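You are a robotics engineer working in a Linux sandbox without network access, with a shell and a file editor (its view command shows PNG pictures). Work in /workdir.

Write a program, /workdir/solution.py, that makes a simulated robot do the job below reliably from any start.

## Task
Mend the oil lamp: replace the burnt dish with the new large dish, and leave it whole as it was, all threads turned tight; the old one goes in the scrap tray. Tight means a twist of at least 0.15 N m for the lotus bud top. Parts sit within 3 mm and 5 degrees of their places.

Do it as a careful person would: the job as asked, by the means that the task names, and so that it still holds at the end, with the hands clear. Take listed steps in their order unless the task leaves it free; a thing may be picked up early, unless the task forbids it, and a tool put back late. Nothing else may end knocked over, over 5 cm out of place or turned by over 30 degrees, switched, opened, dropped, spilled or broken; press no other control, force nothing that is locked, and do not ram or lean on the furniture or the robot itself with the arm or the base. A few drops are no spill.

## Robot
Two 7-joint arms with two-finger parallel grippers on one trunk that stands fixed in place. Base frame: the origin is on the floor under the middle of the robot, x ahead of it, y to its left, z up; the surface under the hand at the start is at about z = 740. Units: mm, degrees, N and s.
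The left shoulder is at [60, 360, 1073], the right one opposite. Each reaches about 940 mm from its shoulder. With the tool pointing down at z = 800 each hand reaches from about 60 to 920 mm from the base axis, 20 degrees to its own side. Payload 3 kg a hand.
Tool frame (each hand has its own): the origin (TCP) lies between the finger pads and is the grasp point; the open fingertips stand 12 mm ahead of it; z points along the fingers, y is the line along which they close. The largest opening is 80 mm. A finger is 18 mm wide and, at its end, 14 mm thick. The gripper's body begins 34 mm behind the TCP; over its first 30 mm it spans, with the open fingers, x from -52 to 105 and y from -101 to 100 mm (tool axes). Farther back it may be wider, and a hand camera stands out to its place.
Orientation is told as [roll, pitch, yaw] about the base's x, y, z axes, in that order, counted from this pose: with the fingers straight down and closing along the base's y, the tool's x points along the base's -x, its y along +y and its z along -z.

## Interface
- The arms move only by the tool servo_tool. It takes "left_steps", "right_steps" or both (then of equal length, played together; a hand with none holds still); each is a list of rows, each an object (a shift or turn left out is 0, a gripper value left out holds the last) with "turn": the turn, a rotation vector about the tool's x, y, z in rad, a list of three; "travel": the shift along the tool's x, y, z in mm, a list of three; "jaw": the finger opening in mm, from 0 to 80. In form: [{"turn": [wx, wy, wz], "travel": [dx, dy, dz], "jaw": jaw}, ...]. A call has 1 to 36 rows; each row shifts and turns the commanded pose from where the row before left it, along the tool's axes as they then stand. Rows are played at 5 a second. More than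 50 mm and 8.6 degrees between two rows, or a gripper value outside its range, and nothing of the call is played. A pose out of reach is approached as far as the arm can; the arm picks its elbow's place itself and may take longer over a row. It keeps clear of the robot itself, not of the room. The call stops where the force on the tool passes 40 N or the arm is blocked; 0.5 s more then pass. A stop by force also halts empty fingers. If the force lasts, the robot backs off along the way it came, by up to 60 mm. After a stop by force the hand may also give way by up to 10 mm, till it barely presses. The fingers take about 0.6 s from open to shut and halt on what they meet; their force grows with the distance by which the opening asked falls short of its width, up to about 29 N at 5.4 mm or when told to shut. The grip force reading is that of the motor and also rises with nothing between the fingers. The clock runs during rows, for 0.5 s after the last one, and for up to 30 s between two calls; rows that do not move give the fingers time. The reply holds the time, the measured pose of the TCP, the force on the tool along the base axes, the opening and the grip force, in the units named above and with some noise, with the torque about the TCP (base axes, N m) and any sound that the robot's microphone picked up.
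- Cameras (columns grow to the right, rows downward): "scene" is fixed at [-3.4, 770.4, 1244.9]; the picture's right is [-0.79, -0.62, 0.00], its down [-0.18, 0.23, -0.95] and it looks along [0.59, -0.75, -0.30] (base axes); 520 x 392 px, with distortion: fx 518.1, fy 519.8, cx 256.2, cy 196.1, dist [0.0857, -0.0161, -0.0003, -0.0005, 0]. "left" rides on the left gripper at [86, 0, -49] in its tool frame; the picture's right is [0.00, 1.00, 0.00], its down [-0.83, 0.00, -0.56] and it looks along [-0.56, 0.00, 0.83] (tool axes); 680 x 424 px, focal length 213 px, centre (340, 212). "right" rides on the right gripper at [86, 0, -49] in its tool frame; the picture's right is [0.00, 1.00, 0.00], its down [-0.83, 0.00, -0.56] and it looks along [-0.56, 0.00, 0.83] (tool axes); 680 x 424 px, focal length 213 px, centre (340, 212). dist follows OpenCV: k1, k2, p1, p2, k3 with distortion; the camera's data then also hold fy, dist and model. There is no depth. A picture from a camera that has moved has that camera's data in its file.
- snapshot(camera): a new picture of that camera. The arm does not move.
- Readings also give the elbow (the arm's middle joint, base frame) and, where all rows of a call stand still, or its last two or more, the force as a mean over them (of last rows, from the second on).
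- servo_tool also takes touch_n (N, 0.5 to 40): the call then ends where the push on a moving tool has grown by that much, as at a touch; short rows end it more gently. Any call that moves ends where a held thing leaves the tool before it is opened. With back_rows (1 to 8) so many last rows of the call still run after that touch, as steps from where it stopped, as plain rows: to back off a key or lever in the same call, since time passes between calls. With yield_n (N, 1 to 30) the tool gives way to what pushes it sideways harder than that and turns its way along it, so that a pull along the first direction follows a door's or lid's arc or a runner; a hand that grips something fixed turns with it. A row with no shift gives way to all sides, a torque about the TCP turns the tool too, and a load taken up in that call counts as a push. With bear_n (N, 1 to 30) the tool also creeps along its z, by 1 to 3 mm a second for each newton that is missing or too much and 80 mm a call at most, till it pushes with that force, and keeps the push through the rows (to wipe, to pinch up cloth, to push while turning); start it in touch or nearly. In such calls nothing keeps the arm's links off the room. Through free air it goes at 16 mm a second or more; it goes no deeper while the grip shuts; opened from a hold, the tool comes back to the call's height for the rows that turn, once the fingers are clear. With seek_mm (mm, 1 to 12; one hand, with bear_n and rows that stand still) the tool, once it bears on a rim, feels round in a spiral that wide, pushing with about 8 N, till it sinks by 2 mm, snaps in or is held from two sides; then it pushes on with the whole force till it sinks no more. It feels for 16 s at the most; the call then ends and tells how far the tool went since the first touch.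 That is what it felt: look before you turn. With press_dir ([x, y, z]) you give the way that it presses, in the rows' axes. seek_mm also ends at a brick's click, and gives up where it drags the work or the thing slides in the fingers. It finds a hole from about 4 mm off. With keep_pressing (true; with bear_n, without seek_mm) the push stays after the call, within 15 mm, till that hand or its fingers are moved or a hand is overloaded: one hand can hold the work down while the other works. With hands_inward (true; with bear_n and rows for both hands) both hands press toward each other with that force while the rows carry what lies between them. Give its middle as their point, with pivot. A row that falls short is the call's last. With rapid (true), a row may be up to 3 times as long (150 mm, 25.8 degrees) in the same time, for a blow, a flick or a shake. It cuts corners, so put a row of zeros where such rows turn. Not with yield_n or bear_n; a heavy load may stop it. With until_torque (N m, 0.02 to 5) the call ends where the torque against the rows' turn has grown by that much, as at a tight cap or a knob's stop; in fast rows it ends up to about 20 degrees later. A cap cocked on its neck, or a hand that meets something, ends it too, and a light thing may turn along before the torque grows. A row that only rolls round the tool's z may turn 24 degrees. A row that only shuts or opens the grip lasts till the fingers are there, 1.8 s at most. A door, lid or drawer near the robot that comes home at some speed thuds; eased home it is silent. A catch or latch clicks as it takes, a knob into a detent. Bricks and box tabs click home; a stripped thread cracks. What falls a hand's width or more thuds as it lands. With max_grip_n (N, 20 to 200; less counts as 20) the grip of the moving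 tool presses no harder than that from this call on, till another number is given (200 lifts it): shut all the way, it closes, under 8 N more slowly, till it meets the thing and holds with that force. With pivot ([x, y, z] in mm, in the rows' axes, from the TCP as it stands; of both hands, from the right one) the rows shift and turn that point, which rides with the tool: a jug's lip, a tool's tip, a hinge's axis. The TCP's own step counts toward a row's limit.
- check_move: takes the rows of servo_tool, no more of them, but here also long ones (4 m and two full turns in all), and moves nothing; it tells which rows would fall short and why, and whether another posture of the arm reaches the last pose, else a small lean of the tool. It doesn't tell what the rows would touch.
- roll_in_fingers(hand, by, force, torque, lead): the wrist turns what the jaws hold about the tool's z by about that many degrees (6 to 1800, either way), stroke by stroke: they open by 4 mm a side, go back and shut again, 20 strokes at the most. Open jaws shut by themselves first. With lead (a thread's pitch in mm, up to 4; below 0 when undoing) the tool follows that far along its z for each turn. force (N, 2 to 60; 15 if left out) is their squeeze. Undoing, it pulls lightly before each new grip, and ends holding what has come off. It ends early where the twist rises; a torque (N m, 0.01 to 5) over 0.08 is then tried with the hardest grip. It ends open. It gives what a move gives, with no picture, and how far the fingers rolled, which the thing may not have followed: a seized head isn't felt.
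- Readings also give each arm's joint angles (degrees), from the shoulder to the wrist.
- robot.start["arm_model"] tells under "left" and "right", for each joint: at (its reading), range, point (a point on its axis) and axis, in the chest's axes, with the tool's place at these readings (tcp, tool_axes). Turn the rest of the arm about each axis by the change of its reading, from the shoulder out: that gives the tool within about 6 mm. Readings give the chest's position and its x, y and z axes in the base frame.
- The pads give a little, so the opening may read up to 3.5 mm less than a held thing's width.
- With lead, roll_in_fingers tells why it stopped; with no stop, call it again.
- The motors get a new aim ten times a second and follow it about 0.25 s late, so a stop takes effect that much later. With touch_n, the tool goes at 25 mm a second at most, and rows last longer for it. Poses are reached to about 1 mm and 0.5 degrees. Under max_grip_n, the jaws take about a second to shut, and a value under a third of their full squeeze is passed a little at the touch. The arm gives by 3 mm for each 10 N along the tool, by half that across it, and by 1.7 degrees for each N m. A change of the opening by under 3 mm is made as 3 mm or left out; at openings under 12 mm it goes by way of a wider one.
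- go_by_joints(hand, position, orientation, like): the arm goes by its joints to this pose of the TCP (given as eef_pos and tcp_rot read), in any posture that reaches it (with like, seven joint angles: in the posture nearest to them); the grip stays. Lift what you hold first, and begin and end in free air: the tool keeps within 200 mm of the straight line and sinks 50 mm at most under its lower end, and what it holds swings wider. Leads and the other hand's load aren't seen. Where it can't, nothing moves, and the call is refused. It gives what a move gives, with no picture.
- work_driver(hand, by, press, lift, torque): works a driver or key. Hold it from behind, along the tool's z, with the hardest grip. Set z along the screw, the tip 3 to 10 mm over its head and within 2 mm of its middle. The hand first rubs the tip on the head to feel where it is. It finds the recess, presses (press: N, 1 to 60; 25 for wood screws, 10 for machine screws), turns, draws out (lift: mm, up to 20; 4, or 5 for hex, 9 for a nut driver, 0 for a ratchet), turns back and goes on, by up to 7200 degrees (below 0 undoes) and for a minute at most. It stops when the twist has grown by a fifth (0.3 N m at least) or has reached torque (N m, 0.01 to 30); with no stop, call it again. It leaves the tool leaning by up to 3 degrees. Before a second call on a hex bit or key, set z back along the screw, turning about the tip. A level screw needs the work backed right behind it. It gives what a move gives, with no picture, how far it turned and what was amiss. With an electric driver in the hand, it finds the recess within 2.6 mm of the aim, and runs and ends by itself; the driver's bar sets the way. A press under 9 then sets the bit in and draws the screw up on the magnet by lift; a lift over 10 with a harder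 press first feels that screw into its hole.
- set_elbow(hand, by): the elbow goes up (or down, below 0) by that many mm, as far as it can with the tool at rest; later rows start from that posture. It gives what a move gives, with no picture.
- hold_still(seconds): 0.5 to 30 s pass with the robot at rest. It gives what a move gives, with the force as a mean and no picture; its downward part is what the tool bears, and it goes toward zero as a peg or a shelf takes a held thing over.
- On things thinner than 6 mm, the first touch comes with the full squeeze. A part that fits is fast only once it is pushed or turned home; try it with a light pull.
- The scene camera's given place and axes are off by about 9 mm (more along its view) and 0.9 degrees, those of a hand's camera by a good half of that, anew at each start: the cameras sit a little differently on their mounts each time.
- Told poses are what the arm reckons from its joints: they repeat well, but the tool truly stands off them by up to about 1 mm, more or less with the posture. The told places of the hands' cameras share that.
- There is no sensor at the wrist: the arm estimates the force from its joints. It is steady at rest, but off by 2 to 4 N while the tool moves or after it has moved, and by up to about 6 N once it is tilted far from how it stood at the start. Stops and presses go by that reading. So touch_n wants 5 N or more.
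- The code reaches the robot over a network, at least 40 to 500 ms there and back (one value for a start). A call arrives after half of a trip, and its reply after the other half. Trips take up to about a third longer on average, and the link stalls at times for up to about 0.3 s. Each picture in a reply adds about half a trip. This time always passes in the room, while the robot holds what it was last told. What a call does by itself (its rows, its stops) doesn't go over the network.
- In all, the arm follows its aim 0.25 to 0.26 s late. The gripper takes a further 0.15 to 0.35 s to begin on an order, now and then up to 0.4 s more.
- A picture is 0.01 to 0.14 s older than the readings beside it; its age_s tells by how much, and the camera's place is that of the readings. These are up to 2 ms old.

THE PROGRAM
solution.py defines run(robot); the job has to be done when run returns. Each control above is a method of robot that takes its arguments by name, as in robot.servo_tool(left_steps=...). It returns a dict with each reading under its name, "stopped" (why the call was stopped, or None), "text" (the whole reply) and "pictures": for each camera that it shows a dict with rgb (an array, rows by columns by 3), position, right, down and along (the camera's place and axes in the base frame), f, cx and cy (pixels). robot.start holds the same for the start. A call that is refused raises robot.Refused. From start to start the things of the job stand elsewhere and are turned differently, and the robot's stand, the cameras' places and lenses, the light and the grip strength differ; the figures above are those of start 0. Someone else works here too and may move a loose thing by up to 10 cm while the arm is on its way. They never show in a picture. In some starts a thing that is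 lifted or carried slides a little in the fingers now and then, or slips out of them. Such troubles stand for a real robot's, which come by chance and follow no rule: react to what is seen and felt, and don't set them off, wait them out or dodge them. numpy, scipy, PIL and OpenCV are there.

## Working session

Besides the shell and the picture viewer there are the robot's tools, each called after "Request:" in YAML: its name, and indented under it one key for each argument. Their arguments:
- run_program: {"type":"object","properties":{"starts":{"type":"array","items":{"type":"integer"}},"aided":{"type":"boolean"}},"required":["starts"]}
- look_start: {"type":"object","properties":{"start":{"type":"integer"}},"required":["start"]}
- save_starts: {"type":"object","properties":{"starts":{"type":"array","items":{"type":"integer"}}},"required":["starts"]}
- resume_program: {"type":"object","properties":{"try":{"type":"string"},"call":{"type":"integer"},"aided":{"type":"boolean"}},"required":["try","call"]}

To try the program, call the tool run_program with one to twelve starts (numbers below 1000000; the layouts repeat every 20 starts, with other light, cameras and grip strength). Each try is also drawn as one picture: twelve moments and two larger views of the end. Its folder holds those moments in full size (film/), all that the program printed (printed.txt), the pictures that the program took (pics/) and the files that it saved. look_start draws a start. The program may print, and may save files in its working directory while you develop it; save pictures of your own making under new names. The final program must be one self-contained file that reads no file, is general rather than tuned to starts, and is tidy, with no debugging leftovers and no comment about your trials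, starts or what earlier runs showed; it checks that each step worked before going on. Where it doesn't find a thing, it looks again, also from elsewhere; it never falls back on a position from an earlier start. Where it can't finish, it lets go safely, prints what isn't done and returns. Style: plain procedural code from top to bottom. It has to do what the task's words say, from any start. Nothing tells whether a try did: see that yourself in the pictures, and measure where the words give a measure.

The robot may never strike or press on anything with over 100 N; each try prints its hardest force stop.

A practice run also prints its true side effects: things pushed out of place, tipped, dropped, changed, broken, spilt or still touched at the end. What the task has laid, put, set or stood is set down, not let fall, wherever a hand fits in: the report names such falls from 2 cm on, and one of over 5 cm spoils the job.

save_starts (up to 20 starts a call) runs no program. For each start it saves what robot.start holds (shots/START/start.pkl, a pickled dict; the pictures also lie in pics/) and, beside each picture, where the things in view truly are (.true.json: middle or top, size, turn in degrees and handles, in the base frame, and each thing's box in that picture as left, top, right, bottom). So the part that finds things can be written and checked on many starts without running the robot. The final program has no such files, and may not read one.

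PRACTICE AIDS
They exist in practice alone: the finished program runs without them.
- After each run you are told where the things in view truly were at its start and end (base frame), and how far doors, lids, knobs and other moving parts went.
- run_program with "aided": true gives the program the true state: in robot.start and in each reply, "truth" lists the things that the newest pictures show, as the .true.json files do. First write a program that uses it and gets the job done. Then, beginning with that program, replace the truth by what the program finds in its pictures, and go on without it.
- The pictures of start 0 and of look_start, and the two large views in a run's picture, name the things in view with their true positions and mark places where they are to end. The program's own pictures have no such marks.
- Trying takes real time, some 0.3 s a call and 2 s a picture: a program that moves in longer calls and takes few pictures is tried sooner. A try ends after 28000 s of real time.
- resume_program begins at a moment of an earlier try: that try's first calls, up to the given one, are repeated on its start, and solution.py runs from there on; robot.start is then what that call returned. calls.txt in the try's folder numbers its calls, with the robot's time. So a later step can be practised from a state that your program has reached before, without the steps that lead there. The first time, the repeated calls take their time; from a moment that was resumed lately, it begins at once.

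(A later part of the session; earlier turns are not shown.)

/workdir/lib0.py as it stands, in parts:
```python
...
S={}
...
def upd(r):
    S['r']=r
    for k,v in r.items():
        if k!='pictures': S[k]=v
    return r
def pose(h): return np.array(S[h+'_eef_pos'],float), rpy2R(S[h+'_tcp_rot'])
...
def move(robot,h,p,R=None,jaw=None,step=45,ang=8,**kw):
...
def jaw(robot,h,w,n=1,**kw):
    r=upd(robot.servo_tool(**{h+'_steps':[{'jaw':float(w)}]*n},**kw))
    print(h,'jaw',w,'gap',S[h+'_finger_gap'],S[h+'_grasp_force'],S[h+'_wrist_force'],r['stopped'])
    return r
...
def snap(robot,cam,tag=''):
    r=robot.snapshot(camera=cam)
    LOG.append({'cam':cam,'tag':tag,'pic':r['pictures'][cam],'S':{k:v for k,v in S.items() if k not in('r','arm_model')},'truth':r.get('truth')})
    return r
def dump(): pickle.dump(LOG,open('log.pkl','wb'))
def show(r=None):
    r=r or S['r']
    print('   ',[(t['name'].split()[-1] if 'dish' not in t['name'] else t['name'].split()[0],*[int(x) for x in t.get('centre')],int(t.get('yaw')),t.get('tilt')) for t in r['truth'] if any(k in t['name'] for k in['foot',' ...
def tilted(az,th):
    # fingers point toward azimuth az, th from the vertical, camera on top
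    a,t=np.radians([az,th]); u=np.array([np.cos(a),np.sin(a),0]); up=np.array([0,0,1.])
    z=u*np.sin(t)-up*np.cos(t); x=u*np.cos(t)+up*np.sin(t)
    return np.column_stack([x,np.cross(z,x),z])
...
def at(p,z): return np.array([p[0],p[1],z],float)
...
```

Request:
resume_program:
  try: "005_start0"
  call: 129
  aided: true

```text
start 0: the program ran to its end; ended at 438 s after 84 calls; force stops 0; side effects: ol dish is still touched; picture: runs/006_start0/film.png
truly, at the start (base frame, mm): oil lamp foot middle [542.0, 201.0, 830.0], turned 108.0 degrees; lamp stem middle [542.0, 201.0, 793.0], turned 108.0 degrees; large dish middle [642.0, -61.0, 754.0], turned 103.0 degrees; lamp spool middle [542.0, 201.0, 850.0], turned 108.0 degrees; small dish middle [545.0, 202.0, 877.0], turned 108.0 degrees; red enamel bead middle [542.0, 201.0, 900.0], turned 108.0 degrees; lotus bud top middle [542.0, 201.0, 929.0], turned 108.0 degrees; burnt dish middle [547.0, 203.0, 823.0], turned 108.0 degrees; scrap top [495.0, -29.0, 744.0], turned -5.0 degrees; red gift box right inner wall middle [453.0, 509.0, 741.0], turned to 0.0 degrees (shut 90.0, open 0.0); red gift box right wall top middle [453.0, 540.0, 741.0], turned to 0.0 degrees (shut 90.0, open 0.0); scrap tray middle [495.0, -29.0, 755.0], turned -5.0 degrees; red gift box right outer wall middle [453.0, 573.0, 741.0], turned to -0.0 degrees (shut 90.0, open 0.0); red gift box right back ear middle [535.0, 582.0, 741.0], turned to 0.0 degrees (shut 90.0, open 0.0); red gift box right front ear middle [372.0, 582.0, 741.0], turned to -0.0 degrees (shut 90.0, open 0.0); red gift box right lid wing middle [618.0, 592.0, 741.0], turned to 0.0 degrees (shut 90.0, open 0.0)
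truly, at the end (base frame, mm): oil lamp foot middle [541.0, 201.0, 830.0], turned 108.0 degrees; lamp stem middle [541.0, 201.0, 793.0], turned 108.0 degrees; large dish middle [547.0, 204.0, 939.0], turned 108.0 degrees; lamp spool middle [560.0, 400.0, 753.0], turned 108.0 degrees; small dish middle [642.0, 351.0, 754.0], turned 107.0 degrees; red enamel bead middle [499.0, 350.0, 749.0], turned 107.0 degrees; burnt dish middle [499.0, -37.0, 758.0], turned 107.0 degrees; scrap top [493.0, -28.0, 744.0], turned -5.0 degrees; scrap tray middle [493.0, -28.0, 755.0], turned -5.0 degrees; oil lamp leaflet middle [853.0, 144.0, 873.0], turned -95.0 degrees
truly, parts that move: red gift box right inner wall turns from 90 (shut) to 0 (open) degrees: 0 at the start, 0 to 0 on the way, 0 at the end; red gift box right wall top turns from 90 (shut) to 0 (open) degrees: 0 at the start, 0 to 0 on the way, 0 at the end; red gift box right outer wall turns from 90 (shut) to 0 (open) degrees: -0 at the start, -0 to -0 on the way, -0 at the end; red gift box right back ear turns from 90 (shut) to 0 (open) degrees: 0 at the start, 0 to 0 on the way, 0 at the end; red gift box right front ear turns from 90 (shut) to 0 (open) degrees: -0 at the start, -0 to -0 on the way, -0 at the end; red gift box right lid wing turns from 90 (shut) to 0 (open) degrees: 0 at the start, 0 to 0 on the way, 0 at the end; red gift box lid turns from 90 (shut) to 0 (open) degrees: -0 at the start, -0 to -0 on the way, -0 at the end; red gift box back wall turns from 90 (shut) to 0 (open) degrees: -0 at the start, -0 to -0 on the way, -0 at the end
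 90.2] F [-1.2, -3.6, -4.0] t 408.4
OFF (0, 1)
   exact err [-0.4 -0.4  0.1] [0.2 0.3 0.5]
   exact err [ 0.7 -0.1  0.3] [ 0.3 -0.1 -0.2]
   exact err [ 0.3  0.7 -0.1] [-0.  -0.1  0.2]
STOP stopped in row 4 (left hand): the force on the tool changed by as much as was asked; the commanded pose now lies on the row's line, as far along as the tool got
left -> [541.6 202.1 934. ] [ 0. 40. 90.] got [541.0, 201.7, 941.7] [0.3, 40.2, 90.0] F [0.1, -4.3, -1.2] t 414.1
    [('foot', 541, 201, 830, 108, 0), ('large', 546, 204, 934, 107, 1), ('spool', 560, 400, 753, 108, 0), ('small', 642, 351, 754, 107, 0), ('bead', 499, 350, 749, 107, 0), ('burnt', 499, -37, 758, 107, 0)]
left -> [541.6 202.1 946. ] [ 0. 40. 90.] got [541.7, 202.3, 945.2] [-0.1, 39.9, 89.7] F [-0.5, -1.9, -2.1] t 415.3
OFF (0, -1)
   exact err [0.1 0.1 0.3] [ 0.2 -0.1 -0.2]
   exact err [ 0.2 -0.1  0. ] [-0.1  0.1 -0.1]
left -> [541.6 200.1 934. ] [ 0. 40. 90.] got [541.1, 200.2, 934.3] [0.2, 40.1, 90.1] F [1.5, -2.0, 0.3] t 420.3
    [('foot', 541, 201, 830, 108, 0), ('large', 546, 203, 927, 107, 1), ('spool', 560, 400, 753, 108, 0), ('small', 642, 351, 754, 107, 0), ('bead', 499, 350, 749, 107, 0), ('burnt', 499, -37, 758, 107, 0)]
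left -> [541.6 200.1 946. ] [ 0. 40. 90.] got [541.7, 200.3, 946.1] [-0.3, 39.8, 89.8] F [0.6, -0.9, -2.2] t 421.9
OFF (-1, 0)
   exact err [ 0.7 -0.1 -0.6] [-0.1  0.1 -0.1]
   exact err [-0.6  0.1 -0.2] [-0.1  0.1 -0.1]
   exact err [0.2 0.6 0.5] [ 0.2 -0.2  0.2]
left -> [540.6 201.1 934. ] [ 0. 40. 90.] got [541.2, 200.5, 934.1] [0.2, 40.1, 90.2] F [-0.4, -1.3, -1.0] t 428.2
    [('foot', 541, 201, 830, 108, 0), ('large', 546, 203, 927, 108, 1), ('spool', 560, 400, 753, 108, 0), ('small', 642, 351, 754, 107, 0), ('bead', 499, 350, 749, 107, 0), ('burnt', 499, -37, 758, 107, 0)]
left -> [540.6 201.1 946. ] [ 0. 40. 90.] got [540.2, 201.5, 946.1] [-0.4, 39.9, 89.9] F [-0.7, 0.4, -3.7] t 429.8
OFF (0, 0)
   exact err [ 0.1 -0.3  0. ] [-0.1  0.2 -0.2]
   exact err [ 0.1 -0.3 -0.1] [-0.1  0.2 -0.2]
   exact err [-0.5  0.3  0.3] [-0.1 -0.1  0.5]
left -> [541.6 201.1 934. ] [ 0. 40. 90.] got [542.1, 200.9, 933.2] [0.0, 39.7, 89.9] F [-0.4, -1.7, 0.3] t 436.1
    [('foot', 541, 201, 830, 108, 0), ('large', 547, 204, 926, 107, 0), ('spool', 560, 400, 753, 108, 0), ('small', 642, 351, 754, 107, 0), ('bead', 499, 350, 749, 107, 0), ('burnt', 499, -37, 758, 107, 0)]
left -> [541.6 201.1 946. ] [ 0. 40. 90.] got [541.7, 201.1, 946.5] [0.5, 40.0, 90.8] F [0.0, -3.7, -4.1] t 437.7
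```

```bash
cd /workdir; cut -c1-112 runs/006_start0/printed.txt | grep -v STOP | head -70
```

```text
left -> [ 636.3  -62.3 1000. ] [ 0. 40. 85.] got [636.9, -62.2, 998.1] [0.6, 39.6, 85.5] F [-1.6, 0.1, -2.4] t 3
left -> [636.3 -62.3 820. ] [ 0. 40. 85.] got [637.4, -62.6, 819.6] [-0.1, 40.1, 85.0] F [0.3, -2.0, 1.0] t 352.
   exact err [-0.8 -0.6  0.7] [0.  0.2 0.1]
   exact err [ 0.3  0.  -0.7] [0.  0.2 0.1]
   exact err [0.2 0.  0.3] [-0.2 -0.2 -0.2]
   exact err [0.1 0.  0.2] [0.  0.2 0.1]
left -> [636.3 -62.3 762. ] [ 0. 40. 85.] got [635.7, -62.0, 761.5] [-0.1, 39.7, 85.0] F [1.3, -2.1, 0.7] t 359.
    [('foot', 541, 201, 830, 108, 0), ('large', 642, -61, 754, 103, 0), ('spool', 560, 400, 753, 108, 0), ('smal
left jaw 0 gap 23.3 29.0 [2.2, -1.9, 0.1] None
    [('foot', 541, 201, 830, 108, 0), ('large', 641, -60, 754, 102, 1), ('spool', 560, 400, 753, 108, 0), ('smal
left -> [636.3 -62.3 970. ] [ 0. 40. 85.] got [635.9, -62.1, 970.3] [0.2, 40.0, 85.2] F [-0.6, -0.6, -2.3] t 363
    [('foot', 541, 201, 830, 108, 0), ('large', 641, -60, 963, 103, 1), ('spool', 560, 400, 753, 108, 0), ('smal
left -> [541.6 201.1 970. ] [ 0. 40. 90.] got [541.1, 200.9, 969.3] [-0.2, 40.3, 89.9] F [0.8, -1.1, -1.3] t 366
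OFF (3, 0)
   exact err [ 0.9  0.2 -0.2] [-0.1 -0.1 -0.1]
   exact err [ 0.1 -0.3  0.3] [-0.1 -0.1 -0.1]
   exact err [-0.5  0.5  0.1] [0.2 0.  0.2]
left -> [544.6 201.1 934. ] [ 0. 40. 90.] got [544.6, 201.6, 942.1] [-0.4, 39.9, 89.7] F [0.2, -1.4, -0.8] t 371
    [('foot', 541, 201, 830, 108, 0), ('large', 550, 204, 935, 107, 1), ('spool', 560, 400, 753, 108, 0), ('smal
left -> [544.6 201.1 946. ] [ 0. 40. 90.] got [544.1, 201.2, 945.8] [0.3, 40.3, 90.1] F [-0.3, -2.2, -2.6] t 373
OFF (2, 0)
   exact err [0.8 0.  0.5] [-0.1 -0.4 -0. ]
   exact err [ 0.1 -0.6 -0.1] [ 0.4 -0.  -0.2]
   exact err [-0.6 -0.1  0.2] [0.1 0.  0.2]
left -> [543.6 201.1 934. ] [ 0. 40. 90.] got [543.7, 201.1, 942.2] [-0.2, 40.0, 89.8] F [-1.2, -2.1, -1.4] t 37
    [('foot', 541, 201, 830, 108, 0), ('large', 549, 204, 935, 107, 1), ('spool', 560, 400, 753, 108, 0), ('smal
left -> [543.6 201.1 946. ] [ 0. 40. 90.] got [543.3, 200.9, 945.7] [0.3, 40.3, 90.2] F [-1.3, -1.8, -3.9] t 380
OFF (0, 2)
   exact err [0.6 0.6 0.2] [-0.1 -0.4 -0.1]
   exact err [-0.2 -0.1 -0.2] [0.1 0.  0.2]
   exact err [-0.3 -0.3  0.2] [0.1 0.  0.2]
left -> [541.6 203.1 934. ] [ 0. 40. 90.] got [541.0, 203.2, 942.0] [-0.2, 40.0, 89.8] F [-3.0, -2.4, -0.5] t 38
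    [('foot', 541, 201, 830, 108, 0), ('large', 546, 206, 934, 107, 1), ('spool', 560, 400, 753, 108, 0), ('smal
left -> [541.6 203.1 946. ] [ 0. 40. 90.] got [541.7, 203.6, 946.0] [0.3, 40.4, 90.2] F [-2.3, -0.9, -2.1] t 387
OFF (1.5, 0)
   exact err [-0.3 -0.2 -0.4] [0.1 0.1 0.2]
   exact err [-0.1 -0.3  0.3] [-0.1 -0.3 -0.1]
   exact err [ 0.7  0.3 -0.2] [ 0.3 -0.1 -0.3]
left -> [543.1 201.1 934. ] [ 0. 40. 90.] got [544.1, 201.1, 941.9] [0.0, 39.9, 90.3] F [-1.3, -2.1, 1.6] t 393.
    [('foot', 541, 201, 830, 108, 0), ('large', 549, 204, 935, 108, 0), ('spool', 560, 400, 753, 108, 0), ('smal
left -> [543.1 201.1 946. ] [ 0. 40. 90.] got [542.3, 201.2, 945.3] [0.0, 39.9, 89.9] F [-1.3, -1.9, -1.3] t 394
OFF (0, 1.5)
   exact err [0.5 0.  0.4] [-0.1 -0.1  0.2]
   exact err [-0.3  0.4  0.1] [-0.2  0.6  0.1]
   exact err [-0.1  0.   0.3] [-0.1  0.   0.2]
left -> [541.6 202.6 934. ] [ 0. 40. 90.] got [541.5, 202.3, 941.9] [0.0, 40.0, 90.3] F [-0.5, -1.5, -0.3] t 400
    [('foot', 541, 201, 830, 108, 0), ('large', 547, 205, 934, 108, 1), ('spool', 560, 400, 753, 108, 0), ('smal
left -> [541.6 202.6 946. ] [ 0. 40. 90.] got [542.5, 202.4, 945.7] [0.2, 40.0, 89.9] F [-0.3, -4.1, -2.1] t 401
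OFF (1, 0)
   exact err [-0.8  0.1 -0.3] [ 0.3 -0.2 -0.1]
   exact err [-0.7  0.   0.2] [ 0.3 -0.2 -0.1]
   exact err [0.3 0.2 0.6] [-0.4  0.1  0.1]
left -> [542.6 201.1 934. ] [ 0. 40. 90.] got [543.3, 200.6, 941.7] [0.4, 40.2, 90.0] F [-2.3, -4.2, -1.8] t 407
    [('foot', 541, 201, 830, 108, 0), ('large', 548, 204, 934, 107, 1), ('spool', 560, 400, 753, 108, 0), ('smal
left -> [542.6 201.1 946. ] [ 0. 40. 90.] got [542.6, 201.7, 945.7] [-0.1, 39.8, 90.2] F [-1.2, -3.6, -4.0] t 40
OFF (0, 1)
   exact err [-0.4 -0.4  0.1] [0.2 0.3 0.5]
   exact err [ 0.7 -0.1  0.3] [ 0.3 -0.1 -0.2]
   exact err [ 0.3  0.7 -0.1] [-0.  -0.1  0.2]
left -> [541.6 202.1 934. ] [ 0. 40. 90.] got [541.0, 201.7, 941.7] [0.3, 40.2, 90.0] F [0.1, -4.3, -1.2] t 414.
    [('foot', 541, 201, 830, 108, 0), ('large', 546, 204, 934, 107, 1), ('spool', 560, 400, 753, 108, 0), ('smal
left -> [541.6 202.1 946. ] [ 0. 40. 90.] got [541.7, 202.3, 945.2] [-0.1, 39.9, 89.7] F [-0.5, -1.9, -2.1] t 41
OFF (0, -1)
   exact err [0.1 0.1 0.3] [ 0.2 -0.1 -0.2]
   exact err [ 0.2 -0.1  0. ] [-0.1  0.1 -0.1]
left -> [541.6 200.1 934. ] [ 0. 40. 90.] got [541.1, 200.2, 934.3] [0.2, 40.1, 90.1] F [1.5, -2.0, 0.3] t 420.3
    [('foot', 541, 201, 830, 108, 0), ('large', 546, 203, 927, 107, 1), ('spool', 560, 400, 753, 108, 0), ('smal
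left -> [541.6 200.1 946. ] [ 0. 40. 90.] got [541.7, 200.3, 946.1] [-0.3, 39.8, 89.8] F [0.6, -0.9, -2.2] t 421
OFF (-1, 0)
   exact err [ 0.7 -0.1 -0.6] [-0.1  0.1 -0.1]
```

```bash
cd /workdir; tail -1 runs/006_start0/calls.txt; cat > e6.py <<'E'
def run(robot):
    upd(robot.start)
    L=np.array([541.6,201.1,0])
    R=tilted(-90,40)
    move(robot,'left',at(L,960),R)
    def pr(tag):
        print(tag,S['left_eef_pos'],S['left_tcp_rot'],S['left_wrist_force'],S.get('left_mean force'),S['clock'])
    for i in range(4):
        upd(robot.servo_tool(left_steps=[{}]*3));pr('zero')
        r=robot.snapshot(camera='left');print('    cam',r['pictures']['left']['position'])
    for i in range(3):
        upd(robot.hold_still(seconds=1));pr('hold')
    for i in range(4):
        upd(robot.servo_tool(left_steps=[{'travel':[0,0.2,0]}]));pr('+.2')
    for i in range(3):
        upd(robot.servo_tool(left_steps=[{'travel':[0,5,0]}]));pr('+5')
        upd(robot.servo_tool(left_steps=[{'travel':[0,-5,0]}]));pr('-5')
    for i in range(2):
        upd(robot.servo_tool(left_steps=[{'travel':[0,40,0]}]+[{}]*5));pr('+40')
        upd(robot.servo_tool(left_steps=[{'travel':[0,-40,0]}]+[{}]*5));pr('-40')
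    down=[float(x) for x in R.T@np.array([0,0,-1.])]
    for off in [(1.5,0),(0,2),(-2,-2),(3,1)]:
        print('OFF',off)
        move(robot,'left',at(L[:2]+off,946),R)
        r=move(robot,'left',at(L[:2]+off,934),R,step=2,touch_n=5)
        r=upd(robot.servo_tool(left_steps=[{}]*3,bear_n=4,seek_mm=4,press_dir=down));pr('seek');print(r['stopped']);print([l for l in r['text'].split('\n') if not l.startswith(('left_','right_','chest'))])
        r=snap(robot,'left',off);show(r)
        p=pose('left')[0]
        move(robot,'left',at(p,946),R,step=5)
    dump()
E
cat lib0.py e6.py > solution.py
```

```text
213 437.7 s servo_tool
```

Request:
resume_program:
  try: "006_start0"
  call: 213
  aided: true

```text
start 0: the program ran to its end; ended at 518 s after 46 calls; force stops 0; side effects: ol dish is still touched; picture: runs/007_start0/film.png
truly, at the start (base frame, mm): oil lamp foot middle [542.0, 201.0, 830.0], turned 108.0 degrees; lamp stem middle [542.0, 201.0, 793.0], turned 108.0 degrees; large dish middle [642.0, -61.0, 754.0], turned 103.0 degrees; lamp spool middle [542.0, 201.0, 850.0], turned 108.0 degrees; small dish middle [545.0, 202.0, 877.0], turned 108.0 degrees; red enamel bead middle [542.0, 201.0, 900.0], turned 108.0 degrees; lotus bud top middle [542.0, 201.0, 929.0], turned 108.0 degrees; burnt dish middle [547.0, 203.0, 823.0], turned 108.0 degrees; scrap top [495.0, -29.0, 744.0], turned -5.0 degrees; red gift box right inner wall middle [453.0, 509.0, 741.0], turned to 0.0 degrees (shut 90.0, open 0.0); red gift box right wall top middle [453.0, 540.0, 741.0], turned to 0.0 degrees (shut 90.0, open 0.0); scrap tray middle [495.0, -29.0, 755.0], turned -5.0 degrees; red gift box right outer wall middle [453.0, 573.0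, 741.0], turned to -0.0 degrees (shut 90.0, open 0.0); red gift box right back ear middle [535.0, 582.0, 741.0], turned to 0.0 degrees (shut 90.0, open 0.0); red gift box right front ear middle [372.0, 582.0, 741.0], turned to -0.0 degrees (shut 90.0, open 0.0); red gift box right lid wing middle [618.0, 592.0, 741.0], turned to 0.0 degrees (shut 90.0, open 0.0)
truly, at the end (base frame, mm): oil lamp foot middle [541.0, 201.0, 830.0], turned 108.0 degrees; lamp stem middle [541.0, 201.0, 793.0], turned 108.0 degrees; large dish middle [548.0, 203.0, 939.0], turned 109.0 degrees; lamp spool middle [560.0, 400.0, 753.0], turned 108.0 degrees; small dish middle [642.0, 351.0, 754.0], turned 107.0 degrees; red enamel bead middle [499.0, 350.0, 749.0], turned 107.0 degrees; burnt dish middle [499.0, -37.0, 758.0], turned 107.0 degrees; scrap top [493.0, -28.0, 744.0], turned -5.0 degrees; scrap tray middle [493.0, -28.0, 755.0], turned -5.0 degrees; oil lamp leaflet middle [853.0, 144.0, 873.0], turned -95.0 degrees
truly, parts that move: red gift box right inner wall turns from 90 (shut) to 0 (open) degrees: 0 at the start, 0 to 0 on the way, 0 at the end; red gift box right wall top turns from 90 (shut) to 0 (open) degrees: 0 at the start, 0 to 0 on the way, 0 at the end; red gift box right outer wall turns from 90 (shut) to 0 (open) degrees: -0 at the start, -0 to -0 on the way, -0 at the end; red gift box right back ear turns from 90 (shut) to 0 (open) degrees: 0 at the start, 0 to 0 on the way, 0 at the end; red gift box right front ear turns from 90 (shut) to 0 (open) degrees: -0 at the start, -0 to -0 on the way, -0 at the end; red gift box right lid wing turns from 90 (shut) to 0 (open) degrees: 0 at the start, 0 to 0 on the way, 0 at the end
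, 946.2] [0.3, 40.1, 90.2] F [0.0, -3.3, -4.7] t 498.4
OFF (-2, -2)
left -> [539.6 199.1 946. ] [ 0. 40. 90.] got [539.5, 198.8, 946.2] [-0.2, 39.8, 89.9] F [0.9, -1.9, -3.6] t 499.3
STOP stopped in row 5 (left hand): the force on the tool changed by as much as was asked; the commanded pose now lies on the row's line, as far along as the tool got
left -> [539.6 199.1 934. ] [ 0. 40. 90.] got [539.2, 198.9, 941.7] [-0.2, 39.8, 89.8] F [-0.3, -2.8, -2.2] t 501.0
seek [541.5, 199.3, 926.8] [-0.5, 40.1, 89.7] [-0.3, -1.8, -0.1] [0.15, -2.12, -0.24] 506.1
stopped in row 3 (left hand): it sank and bears again, or is held from two sides; the commanded pose is now the measured one
['clock: 506.1', "left joints allow a turn about the tool's z of: [260.0, -60.0]", 'the left tool went since the first touch: [2.1, 0.4, -15.0]', 'stopped in row 3 (left hand): it sank and bears again, or is held from two sides; the commanded pose is now the measured one']
    [('foot', 541, 201, 830, 108, 0), ('large', 547, 202, 920, 109, 1), ('spool', 560, 400, 753, 108, 0), ('small', 642, 351, 754, 107, 0), ('bead', 499, 350, 749, 107, 0), ('burnt', 499, -37, 758, 107, 0)]
left -> [541.5 199.3 946. ] [ 0. 40. 90.] got [541.2, 199.1, 945.6] [-0.5, 40.1, 89.7] F [-1.1, -2.0, -4.3] t 507.9
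OFF (3, 1)
left -> [544.6 202.1 946. ] [ 0. 40. 90.] got [545.2, 202.6, 946.7] [0.5, 40.1, 90.3] F [-2.6, -2.5, -3.0] t 508.8
STOP stopped in row 5 (left hand): the force on the tool changed by as much as was asked; the commanded pose now lies on the row's line, as far along as the tool got
left -> [544.6 202.1 934. ] [ 0. 40. 90.] got [544.8, 202.0, 942.0] [0.5, 40.0, 90.3] F [-0.7, -1.1, 0.2] t 510.4
seek [542.7, 199.9, 925.8] [0.7, 40.1, 90.4] [-1.3, -0.1, -0.4] [-1.64, -1.51, 0.48] 516.1
stopped in row 3 (left hand): it sank and bears again, or is held from two sides; the commanded pose is now the measured one
['clock: 516.1', "left joints allow a turn about the tool's z of: [260.0, -60.0]", 'the left tool went since the first touch: [-2.3, -1.9, -15.9]', 'stopped in row 3 (left hand): it sank and bears again, or is held from two sides; the commanded pose is now the measured one']
    [('foot', 541, 201, 830, 108, 0), ('large', 548, 203, 919, 109, 1), ('spool', 560, 400, 753, 108, 0), ('small', 642, 351, 754, 107, 0), ('bead', 499, 350, 749, 107, 0), ('burnt', 499, -37, 758, 107, 0)]
left -> [542.7 199.9 946. ] [ 0. 40. 90.] got [542.7, 199.8, 946.8] [-0.2, 40.2, 89.8] F [-0.7, -1.1, -4.2] t 518.0
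```

```bash
cd /workdir; cut -c1-260 runs/007_start0/printed.txt | head -34
```

```text
left -> [541.6 201.1 960. ] [ 0. 40. 90.] got [540.9, 201.5, 960.0] [-0.4, 40.1, 89.6] F [-1.6, -3.7, -3.7] t 438.6
zero [541.3, 201.4, 959.7] [-0.4, 40.1, 89.7] [-2.0, -3.3, -3.5] [-2.0, -3.33, -3.53] 439.9
    cam [ 540.3  166.7 1052.4]
zero [541.3, 201.4, 959.7] [-0.4, 40.1, 89.7] [-2.0, -3.3, -3.5] [-1.97, -3.31, -3.51] 441.5
    cam [ 540.3  166.7 1052.4]
zero [541.3, 201.4, 959.7] [-0.4, 40.1, 89.7] [-2.0, -3.3, -3.5] [-1.97, -3.31, -3.5] 443.1
    cam [ 540.3  166.7 1052.4]
zero [541.3, 201.4, 959.7] [-0.4, 40.1, 89.7] [-2.0, -3.4, -3.5] [-2.01, -3.36, -3.5] 444.7
    cam [ 540.3  166.7 1052.4]
hold [541.3, 201.4, 959.7] [-0.4, 40.1, 89.7] [-2.0, -3.4, -3.5] [-2.0, -3.38, -3.5] 446.7
hold [541.3, 201.4, 959.7] [-0.4, 40.1, 89.7] [-1.9, -3.3, -3.5] [-1.95, -3.33, -3.5] 448.4
hold [541.3, 201.4, 959.7] [-0.4, 40.1, 89.7] [-1.9, -3.3, -3.5] [-1.93, -3.32, -3.54] 450.1
+.2 [541.3, 201.4, 959.7] [-0.4, 40.1, 89.7] [-1.9, -3.3, -3.6] [-1.93, -3.32, -3.54] 451.0
+.2 [541.3, 201.4, 959.7] [-0.4, 40.1, 89.7] [-1.9, -3.3, -3.6] [-1.93, -3.32, -3.54] 451.9
+.2 [541.3, 201.4, 959.7] [-0.4, 40.1, 89.7] [-1.9, -3.3, -3.6] [-1.93, -3.32, -3.54] 452.8
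+.2 [540.9, 201.8, 959.5] [-0.4, 40.1, 89.7] [-1.4, -3.2, -2.9] [-1.93, -3.32, -3.54] 453.8
+5 [535.9, 201.6, 960.0] [-0.4, 40.1, 89.7] [-0.8, -5.1, -3.2] [-1.93, -3.32, -3.54] 454.7
-5 [540.3, 201.3, 959.5] [-0.4, 40.1, 89.7] [-2.2, -3.6, -3.2] [-1.93, -3.32, -3.54] 455.6
+5 [535.7, 201.5, 959.6] [-0.4, 40.1, 89.7] [-1.1, -3.9, -4.0] [-1.93, -3.32, -3.54] 456.7
-5 [540.7, 201.5, 959.3] [-0.4, 40.1, 89.7] [-1.8, -3.2, -3.0] [-1.93, -3.32, -3.54] 457.6
+5 [535.5, 201.2, 959.3] [-0.4, 40.1, 89.7] [-2.0, -2.0, -2.6] [-1.93, -3.32, -3.54] 458.5
-5 [540.4, 201.3, 960.1] [-0.4, 40.1, 89.7] [-2.0, -2.3, -2.6] [-1.93, -3.32, -3.54] 459.4
+40 [500.7, 201.7, 959.7] [-0.4, 40.1, 89.7] [0.6, -3.6, -3.9] [0.19, -3.33, -3.61] 461.3
-40 [540.7, 201.8, 959.8] [-0.4, 40.1, 89.7] [-1.0, -1.7, -3.5] [-1.01, -1.92, -3.32] 463.2
+40 [500.1, 201.6, 959.7] [-0.4, 40.1, 89.7] [-1.2, -1.7, -2.7] [-1.52, -1.73, -2.68] 465.1
-40 [540.5, 201.5, 959.6] [-0.4, 40.1, 89.7] [-1.2, -1.9, -3.2] [-0.97, -1.91, -3.09] 467.0
OFF (1.5, 0)
left -> [543.1 201.1 946. ] [ 0. 40. 90.] got [542.5, 201.4, 946.3] [0.4, 40.0, 90.2] F [-0.7, -1.1, -2.6] t 467.9
STOP stopped in row 5 (left hand): the force on the tool changed by as much as was asked; the commanded pose now lies on the row's line, as far along as the tool got
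left -> [543.1 201.1 934. ] [ 0. 40. 90.] got [543.4, 200.5, 941.6] [0.6, 40.0, 90.3] F [-2.1, -1.8, -1.7] t 469.5
seek [541.8, 199.6, 895.7] [-0.8, 39.8, 89.4] [-0.9, -2.8, -0.5] [-1.21, -1.9, -0.27] 479.0
None
['clock: 479.0', "left joints allow a turn about the tool's z of: [260.0, -70.0]", 'the left tool went since the first touch: [-1.3, -1.2, -45.8]']
    [('foot', 541, 201, 830, 108, 0), ('large', 547, 202, 889, 108, 1), ('spool', 560, 400, 753, 108, 0), ('small', 642, 351, 754, 107, 0), ('bead', 499, 350, 749, 107, 0), ('burnt', 499, -37, 758, 107, 0)]
```

```bash
cd /workdir; tail -1 runs/007_start0/calls.txt; cat >> lib0.py <<'E'
def extra(r): return [l for l in r['text'].split('\n') if not l.startswith(('left_','right_','chest','clock','left joints'))]
E
cat > e7.py <<'E'
def run(robot):
    upd(robot.start)
    L=np.array([541.7,200.8,0])
    R=tilted(-90,40)
    def pr(tag):
        print(tag,S['left_eef_pos'],S['left_tcp_rot'],S['left_wrist_force'],S['left_wrist_torque'],S['clock'])
    def on(R,L,ztouch,zend,open_,tag):
        down=[float(x) for x in R.T@np.array([0,0,-1.])]
        move(robot,'left',at(L,ztouch+5),R);snap(robot,'left',tag)
        r=move(robot,'left',at(L,ztouch-6),R,step=2,touch_n=5)
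        if r['stopped']:
            r=upd(robot.servo_tool(left_steps=[{}]*3,bear_n=4,seek_mm=4,press_dir=down));pr('seek');print(extra(r))
        p=pose('left')[0]
        r=move(robot,'left',at(p,zend-5),R,step=5,touch_n=5)
        r=snap(robot,'left',tag);show(r)
        jaw(robot,'left',open_);r=snap(robot,'left',tag);show(r)
        move(robot,'left',at(p,990),R,step=30)
    def pick(P,z,R,open_,tag):
        move(robot,'left',at(P,990),R,jaw=open_)
        move(robot,'left',at(P,z+40),R);snap(robot,'left',tag)
        move(robot,'left',at(P,z),R,step=5,touch_n=6)
        jaw(robot,'left',0);r=snap(robot,'left',tag);show(r)
        move(robot,'left',at(P,990),R);r=snap(robot,'left',tag);show(r)
        move(robot,'left',at(L,990),R)
    on(R,L+[0,-1,0],942,831,40,'large')
    pick([560,400],759,R,40,'spool');on(R,L,939,856,40,'spool')
    pick([638.2,349.8],765,R,32,'small');on(R,L,945,888,32,'small')
    V=tilted(-90,0)
    pick([499.3,350],753,V,45,'bead');on(V,L,933,904,45,'bead')
    pick([429.3,330],758,V,45,'top')
    move(robot,'left',at(L,945),V);snap(robot,'left')
    r=move(robot,'left',at(L,925),V,step=2,touch_n=5);r=snap(robot,'left');show(r)
    dump()
E
cat lib0.py e7.py > solution.py
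```

```text
259 518.0 s servo_tool
```

Request:
resume_program:
  try: "007_start0"
  call: 259
  aided: true

```text
start 0: the program ran to its end; ended at 611 s after 72 calls; force stops 0; side effects: ol bud is still touched; picture: runs/008_start0/film.png
truly, at the start (base frame, mm): oil lamp foot middle [542.0, 201.0, 830.0], turned 108.0 degrees; lamp stem middle [542.0, 201.0, 793.0], turned 108.0 degrees; large dish middle [642.0, -61.0, 754.0], turned 103.0 degrees; lamp spool middle [542.0, 201.0, 850.0], turned 108.0 degrees; small dish middle [545.0, 202.0, 877.0], turned 108.0 degrees; red enamel bead middle [542.0, 201.0, 900.0], turned 108.0 degrees; lotus bud top middle [542.0, 201.0, 929.0], turned 108.0 degrees; burnt dish middle [547.0, 203.0, 823.0], turned 108.0 degrees; scrap top [495.0, -29.0, 744.0], turned -5.0 degrees; red gift box right inner wall middle [453.0, 509.0, 741.0], turned to 0.0 degrees (shut 90.0, open 0.0); red gift box right wall top middle [453.0, 540.0, 741.0], turned to 0.0 degrees (shut 90.0, open 0.0); scrap tray middle [495.0, -29.0, 755.0], turned -5.0 degrees; red gift box right outer wall middle [453.0, 573.0, 741.0], turned to -0.0 degrees (shut 90.0, open 0.0); red gift box right back ear middle [535.0, 582.0, 741.0], turned to 0.0 degrees (shut 90.0, open 0.0); red gift box right front ear middle [372.0, 582.0, 741.0], turned to -0.0 degrees (shut 90.0, open 0.0); red gift box right lid wing middle [618.0, 592.0, 741.0], turned to 0.0 degrees (shut 90.0, open 0.0)
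truly, at the end (base frame, mm): oil lamp foot middle [541.0, 201.0, 830.0], turned 108.0 degrees; lamp stem middle [541.0, 201.0, 793.0], turned 108.0 degrees; large dish middle [547.0, 203.0, 823.0], turned 108.0 degrees; lamp spool middle [541.0, 201.0, 850.0], turned 107.0 degrees; small dish middle [546.0, 202.0, 877.0], turned 108.0 degrees; red enamel bead middle [542.0, 201.0, 900.0], turned 107.0 degrees; lotus bud top middle [541.0, 200.0, 939.0], turned 13.0 degrees; burnt dish middle [499.0, -37.0, 758.0], turned 107.0 degrees; scrap top [493.0, -28.0, 744.0], turned -5.0 degrees; scrap tray middle [493.0, -28.0, 755.0], turned -5.0 degrees; oil lamp leaflet middle [853.0, 144.0, 873.0], turned -95.0 degrees
truly, parts that move: red gift box right inner wall turns from 90 (shut) to 0 (open) degrees: 0 at the start, 0 to 0 on the way, 0 at the end; red gift box right wall top turns from 90 (shut) to 0 (open) degrees: 0 at the start, 0 to 0 on the way, 0 at the end; red gift box right outer wall turns from 90 (shut) to 0 (open) degrees: -0 at the start, -0 to -0 on the way, -0 at the end; red gift box right back ear turns from 90 (shut) to 0 (open) degrees: 0 at the start, 0 to 0 on the way, 0 at the end; red gift box right front ear turns from 90 (shut) to 0 (open) degrees: -0 at the start, -0 to -0 on the way, -0 at the end; red gift box right lid wing turns from 90 (shut) to 0 (open) degrees: 0 at the start, 0 to 0 on the way, 0 at the end; red gift box back wall turns from 90 (shut) to 0 (open) degrees: -0 at the start, -0 to -0 on the way, -0 at the end
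 along as the tool got
left -> [542.  201.2 899. ] [ 0.  0. 90.] got [542.2, 201.3, 903.3] [0.2, 0.3, 89.9] F [-0.7, -1.8, -0.2] t 592.9
    [('foot', 541, 201, 830, 108, 0), ('large', 547, 203, 823, 108, 0), ('spool', 541, 201, 850, 107, 0), ('small', 546, 202, 877, 108, 0), ('bead', 542, 201, 900, 107, 0), ('top', 429, 330, 760, 13, 0), ('burnt', 499, -37, 758, 107, 0)]
left jaw 45 gap 45.4 0.1 [-0.7, -2.0, -0.4] None
    [('foot', 541, 201, 830, 108, 0), ('large', 547, 203, 823, 108, 0), ('spool', 541, 201, 850, 107, 0), ('small', 546, 202, 877, 108, 0), ('bead', 542, 201, 900, 107, 0), ('top', 429, 330, 760, 13, 0), ('burnt', 499, -37, 758, 107, 0)]
left -> [542.  201.2 990. ] [ 0.  0. 90.] got [541.9, 200.6, 989.7] [0.3, -0.1, 90.3] F [0.1, -2.3, -1.9] t 595.9
left -> [429.3 330.  990. ] [ 0.  0. 90.] got [428.6, 330.4, 989.5] [-0.3, 0.3, 90.1] F [2.3, -1.9, -1.9] t 597.4
left -> [429.3 330.  798. ] [ 0.  0. 90.] got [429.3, 330.7, 798.2] [0.2, -0.3, 89.9] F [-0.6, 0.9, -0.5] t 599.1
left -> [429.3 330.  758. ] [ 0.  0. 90.] got [429.9, 330.8, 758.5] [0.1, -0.2, 89.9] F [-2.6, -0.4, 0.7] t 601.9
left jaw 0 gap 26.5 28.5 [-2.4, -0.2, 0.6] None
    [('foot', 541, 201, 830, 108, 0), ('large', 547, 203, 823, 108, 0), ('spool', 541, 201, 850, 107, 0), ('small', 546, 202, 877, 108, 0), ('bead', 542, 201, 900, 107, 0), ('top', 430, 330, 760, 13, 0), ('burnt', 499, -37, 758, 107, 0)]
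left -> [429.3 330.  990. ] [ 0.  0. 90.] got [427.9, 330.5, 989.2] [0.0, 0.1, 90.0] F [-0.7, -1.1, -4.0] t 605.4
    [('foot', 541, 201, 830, 108, 0), ('large', 547, 203, 823, 108, 0), ('spool', 541, 201, 850, 107, 0), ('small', 546, 202, 877, 108, 0), ('bead', 542, 201, 900, 107, 0), ('top', 428, 329, 991, 13, 1), ('burnt', 499, -37, 758, 107, 0)]
left -> [541.7 200.8 990. ] [ 0.  0. 90.] got [542.5, 200.2, 990.5] [-0.1, 0.1, 89.9] F [-0.5, -1.3, -0.6] t 607.2
left -> [541.7 200.8 945. ] [ 0.  0. 90.] got [541.4, 201.3, 945.8] [-0.1, 0.1, 89.9] F [0.3, 0.3, -3.9] t 608.3
STOP stopped in row 6 (left hand): the force on the tool changed by as much as was asked; the commanded pose now lies on the row's line, as far along as the tool got
left -> [541.7 200.8 925. ] [ 0.  0. 90.] got [541.9, 201.5, 937.7] [0.0, 0.1, 89.9] F [1.3, 0.3, -3.0] t 610.5
    [('foot', 541, 201, 830, 108, 0), ('large', 547, 203, 823, 108, 0), ('spool', 541, 201, 850, 107, 0), ('small', 546, 202, 877, 108, 0), ('bead', 542, 201, 900, 107, 0), ('top', 541, 200, 939, 13, 1), ('burnt', 499, -37, 758, 107, 0)]
```

```bash
cd /workdir; cut -c1-230 runs/008_start0/printed.txt | sed -e "s/, ('burnt[^)]*)//" | grep -v -E "^left -> \[.* 990"| head -60
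```

```text
left -> [541.7 199.8 947. ] [ 0. 40. 90.] got [541.6, 200.2, 947.4] [-0.2, 39.9, 90.0] F [-0.4, -1.5, -2.4] t 524.1
left -> [541.7 199.8 936. ] [ 0. 40. 90.] got [541.6, 199.3, 935.8] [-0.1, 39.9, 90.0] F [-2.1, -2.0, -1.8] t 526.3
STOP stopped in row 4 (left hand): the force on the tool changed by as much as was asked; the commanded pose now lies on the row's line, as far along as the tool got
left -> [541.6 199.3 826. ] [ 0. 40. 90.] got [542.5, 199.8, 926.9] [-0.2, 39.9, 90.0] F [-2.6, -2.7, -1.5] t 527.7
    [('foot', 541, 201, 830, 108, 0), ('large', 548, 203, 920, 108, 1), ('spool', 560, 400, 753, 108, 0), ('small', 642, 351, 754, 107, 0), ('bead', 499, 350, 749, 107, 0)]
left jaw 40 gap 40.0 0.2 [-2.6, -2.7, -1.3] None
    [('foot', 541, 201, 830, 108, 0), ('large', 547, 203, 823, 108, 0), ('spool', 560, 400, 753, 108, 0), ('small', 642, 351, 754, 107, 0), ('bead', 499, 350, 749, 107, 0), ('top', 429, 330, 760, 13, 0), ('burnt', 499, -37, 758, 1
left -> [560. 400. 799.] [ 0. 40. 90.] got [560.0, 399.6, 800.4] [0.4, 39.8, 90.4] F [-0.8, -2.5, 0.0] t 534.3
left -> [560. 400. 759.] [ 0. 40. 90.] got [559.5, 400.5, 757.7] [0.0, 40.2, 90.2] F [-1.3, -2.5, 2.1] t 537.1
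left jaw 0 gap 23.1 28.9 [-1.2, -2.3, 1.9] None
    [('foot', 541, 201, 830, 108, 0), ('large', 547, 203, 823, 108, 0), ('spool', 559, 400, 753, 108, 0), ('small', 642, 351, 754, 107, 0), ('bead', 499, 350, 749, 107, 0), ('top', 429, 330, 760, 13, 0), ('burnt', 499, -37, 758, 1
    [('foot', 541, 201, 830, 108, 0), ('large', 547, 203, 823, 108, 0), ('spool', 560, 400, 985, 107, 0), ('small', 642, 351, 754, 107, 0), ('bead', 499, 350, 749, 107, 0), ('top', 429, 330, 760, 13, 0), ('burnt', 499, -37, 758, 1
left -> [541.7 200.8 944. ] [ 0. 40. 90.] got [541.5, 201.0, 945.1] [-0.1, 40.1, 89.9] F [0.0, -2.1, -0.5] t 543.7
left -> [541.7 200.8 933. ] [ 0. 40. 90.] got [541.4, 200.7, 933.2] [0.3, 39.7, 90.2] F [-2.0, -2.1, -0.8] t 546.1
STOP stopped in row 17 (left hand): the force on the tool changed by as much as was asked; the commanded pose now lies on the row's line, as far along as the tool got
left -> [541.4 200.7 851. ] [ 0. 40. 90.] got [541.2, 201.3, 855.0] [0.0, 40.1, 89.9] F [-1.7, -2.7, 1.5] t 550.4
    [('foot', 541, 201, 830, 108, 0), ('large', 547, 203, 823, 108, 0), ('spool', 541, 201, 850, 107, 0), ('small', 642, 351, 754, 107, 0), ('bead', 499, 350, 749, 107, 0)]
left jaw 40 gap 40.0 0.1 [-1.7, -2.8, 1.5] None
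    [('foot', 541, 201, 830, 108, 0), ('large', 547, 203, 823, 108, 0), ('spool', 541, 201, 850, 107, 0), ('small', 642, 351, 754, 107, 0), ('bead', 499, 350, 749, 107, 0)]
left -> [638.2 349.8 805. ] [ 0. 40. 90.] got [638.6, 350.6, 805.7] [-0.3, 40.0, 90.0] F [-1.8, -3.1, -0.8] t 557.2
STOP stopped in row 9 (left hand): the force on the tool changed by as much as was asked; the commanded pose now lies on the row's line, as far along as the tool got
left -> [638.2 349.8 765. ] [ 0. 40. 90.] got [638.2, 349.5, 768.1] [-0.2, 39.9, 90.1] F [-1.4, -2.2, 0.3] t 560.2
left jaw 0 gap 22.8 28.7 [-1.7, -2.6, 0.8] None
    [('foot', 541, 201, 830, 108, 0), ('large', 547, 203, 823, 108, 0), ('spool', 541, 201, 850, 107, 0), ('small', 642, 351, 754, 108, 0), ('bead', 499, 350, 749, 107, 0)]
    [('foot', 541, 201, 830, 108, 0), ('large', 547, 203, 823, 108, 0), ('spool', 541, 201, 850, 107, 0), ('small', 642, 352, 976, 107, 0), ('bead', 499, 350, 749, 107, 0), ('top', 429, 330, 760, 13, 0), ('burnt', 499, -37, 758, 1
left -> [541.7 200.8 950. ] [ 0. 40. 90.] got [541.4, 201.2, 949.7] [0.3, 39.9, 90.1] F [-0.7, -0.7, -2.6] t 566.4
left -> [541.7 200.8 939. ] [ 0. 40. 90.] got [542.4, 200.0, 939.7] [0.1, 40.1, 90.2] F [-0.2, -1.3, -1.5] t 568.8
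STOP stopped in row 12 (left hand): the force on the tool changed by as much as was asked; the commanded pose now lies on the row's line, as far along as the tool got
left -> [542.4 200.  883. ] [ 0. 40. 90.] got [542.4, 200.0, 891.4] [-0.4, 39.9, 89.9] F [-3.7, -2.1, -0.2] t 571.9
    [('foot', 541, 201, 830, 108, 0), ('large', 547, 203, 823, 108, 0), ('spool', 541, 201, 850, 107, 0), ('small', 546, 202, 877, 108, 0), ('bead', 499, 350, 749, 107, 0)]
left jaw 32 gap 31.9 0.1 [-3.4, -2.8, 0.1] None
    [('foot', 541, 201, 830, 108, 0), ('large', 547, 203, 823, 108, 0), ('spool', 541, 201, 850, 107, 0), ('small', 546, 202, 877, 108, 0), ('bead', 499, 350, 749, 107, 0)]
left -> [499.3 350.  793. ] [ 0.  0. 90.] got [499.0, 349.8, 793.6] [0.1, -0.1, 90.2] F [0.4, -0.4, 0.3] t 578.9
left -> [499.3 350.  753. ] [ 0.  0. 90.] got [499.4, 350.3, 752.4] [0.1, -0.1, 89.7] F [1.3, -0.7, 0.4] t 581.7
left jaw 0 gap 27.4 28.8 [1.3, -0.8, 0.4] None
    [('foot', 541, 201, 830, 108, 0), ('large', 547, 203, 823, 108, 0), ('spool', 541, 201, 850, 107, 0), ('small', 546, 202, 877, 108, 0), ('bead', 499, 350, 749, 107, 0), ('top', 429, 330, 760, 13, 0), ('burnt', 499, -37, 758, 1
    [('foot', 541, 201, 830, 108, 0), ('large', 547, 203, 823, 108, 0), ('spool', 541, 201, 850, 107, 0), ('small', 546, 202, 877, 108, 0), ('bead', 498, 350, 987, 108, 1), ('top', 429, 330, 760, 13, 0), ('burnt', 499, -37, 758, 1
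left -> [541.7 200.8 938. ] [ 0.  0. 90.] got [541.8, 200.6, 937.5] [-0.2, 0.0, 89.9] F [-1.5, -1.9, -1.6] t 588.6
left -> [541.7 200.8 927. ] [ 0.  0. 90.] got [542.0, 201.2, 927.4] [-0.2, -0.1, 89.9] F [-1.2, -1.3, -1.4] t 590.8
STOP stopped in row 6 (left hand): the force on the tool changed by as much as was asked; the commanded pose now lies on the row's line, as far along as the tool got
left -> [542.  201.2 899. ] [ 0.  0. 90.] got [542.2, 201.3, 903.3] [0.2, 0.3, 89.9] F [-0.7, -1.8, -0.2] t 592.9
    [('foot', 541, 201, 830, 108, 0), ('large', 547, 203, 823, 108, 0), ('spool', 541, 201, 850, 107, 0), ('small', 546, 202, 877, 108, 0), ('bead', 542, 201, 900, 107, 0), ('top', 429, 330, 760, 13, 0), ('burnt', 499, -37, 758, 1
left jaw 45 gap 45.4 0.1 [-0.7, -2.0, -0.4] None
    [('foot', 541, 201, 830, 108, 0), ('large', 547, 203, 823, 108, 0), ('spool', 541, 201, 850, 107, 0), ('small', 546, 202, 877, 108, 0), ('bead', 542, 201, 900, 107, 0), ('top', 429, 330, 760, 13, 0), ('burnt', 499, -37, 758, 1
left -> [429.3 330.  798. ] [ 0.  0. 90.] got [429.3, 330.7, 798.2] [0.2, -0.3, 89.9] F [-0.6, 0.9, -0.5] t 599.1
left -> [429.3 330.  758. ] [ 0.  0. 90.] got [429.9, 330.8, 758.5] [0.1, -0.2, 89.9] F [-2.6, -0.4, 0.7] t 601.9
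left jaw 0 gap 26.5 28.5 [-2.4, -0.2, 0.6] None
    [('foot', 541, 201, 830, 108, 0), ('large', 547, 203, 823, 108, 0), ('spool', 541, 201, 850, 107, 0), ('small', 546, 202, 877, 108, 0), ('bead', 542, 201, 900, 107, 0), ('top', 430, 330, 760, 13, 0), ('burnt', 499, -37, 758, 1
    [('foot', 541, 201, 830, 108, 0), ('large', 547, 203, 823, 108, 0), ('spool', 541, 201, 850, 107, 0), ('small', 546, 202, 877, 108, 0), ('bead', 542, 201, 900, 107, 0), ('top', 428, 329, 991, 13, 1), ('burnt', 499, -37, 758, 1
left -> [541.7 200.8 945. ] [ 0.  0. 90.] got [541.4, 201.3, 945.8] [-0.1, 0.1, 89.9] F [0.3, 0.3, -3.9] t 608.3
STOP stopped in row 6 (left hand): the force on the tool changed by as much as was asked; the commanded pose now lies on the row's line, as far along as the tool got
left -> [541.7 200.8 925. ] [ 0.  0. 90.] got [541.9, 201.5, 937.7] [0.0, 0.1, 89.9] F [1.3, 0.3, -3.0] t 610.5
    [('foot', 541, 201, 830, 108, 0), ('large', 547, 203, 823, 108, 0), ('spool', 541, 201, 850, 107, 0), ('small', 546, 202, 877, 108, 0), ('bead', 542, 201, 900, 107, 0), ('top', 541, 200, 939, 13, 1), ('burnt', 499, -37, 758, 1
```

```bash
cd /workdir; tail -1 runs/008_start0/calls.txt; cat > e8.py <<'E'
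def run(robot):
    upd(robot.start)
    def pr(tag):
        print(tag,S['left_eef_pos'],S['left_tcp_rot'],S['left_wrist_force'],S['left_wrist_torque'],S['left_finger_gap'],S['clock'])
    def sh():
        r=robot.snapshot(camera='left')
        print('   ',[(t['name'].split()[-1] if 'dish' not in t['name'] else t['name'].split()[0],*[int(x) for x in t.get('centre')],int(t.get('yaw')),t.get('tilt')) for t in r['truth'] if any(k in t['name'] for k in['foot','small','bead','lotus'])])
    r=upd(robot.servo_tool(left_steps=[{}]*3,bear_n=4,seek_mm=3));pr('seek');print(extra(r));sh()
    print(S["left joints allow a turn about the tool's z of"])
    r=upd(robot.servo_tool(left_steps=[{'turn':[0,0,0.25]}]*16,bear_n=3));pr('turn');print(extra(r));sh()
    for i in range(5):
        r=upd(robot.roll_in_fingers(hand='left',by=540,force=20,lead=1.0));pr('roll');print(extra(r));sh()
        if r['stopped']: break
    dump()
E
cat lib0.py e8.py > solution.py
```

```text
331 610.6 s snapshot
```

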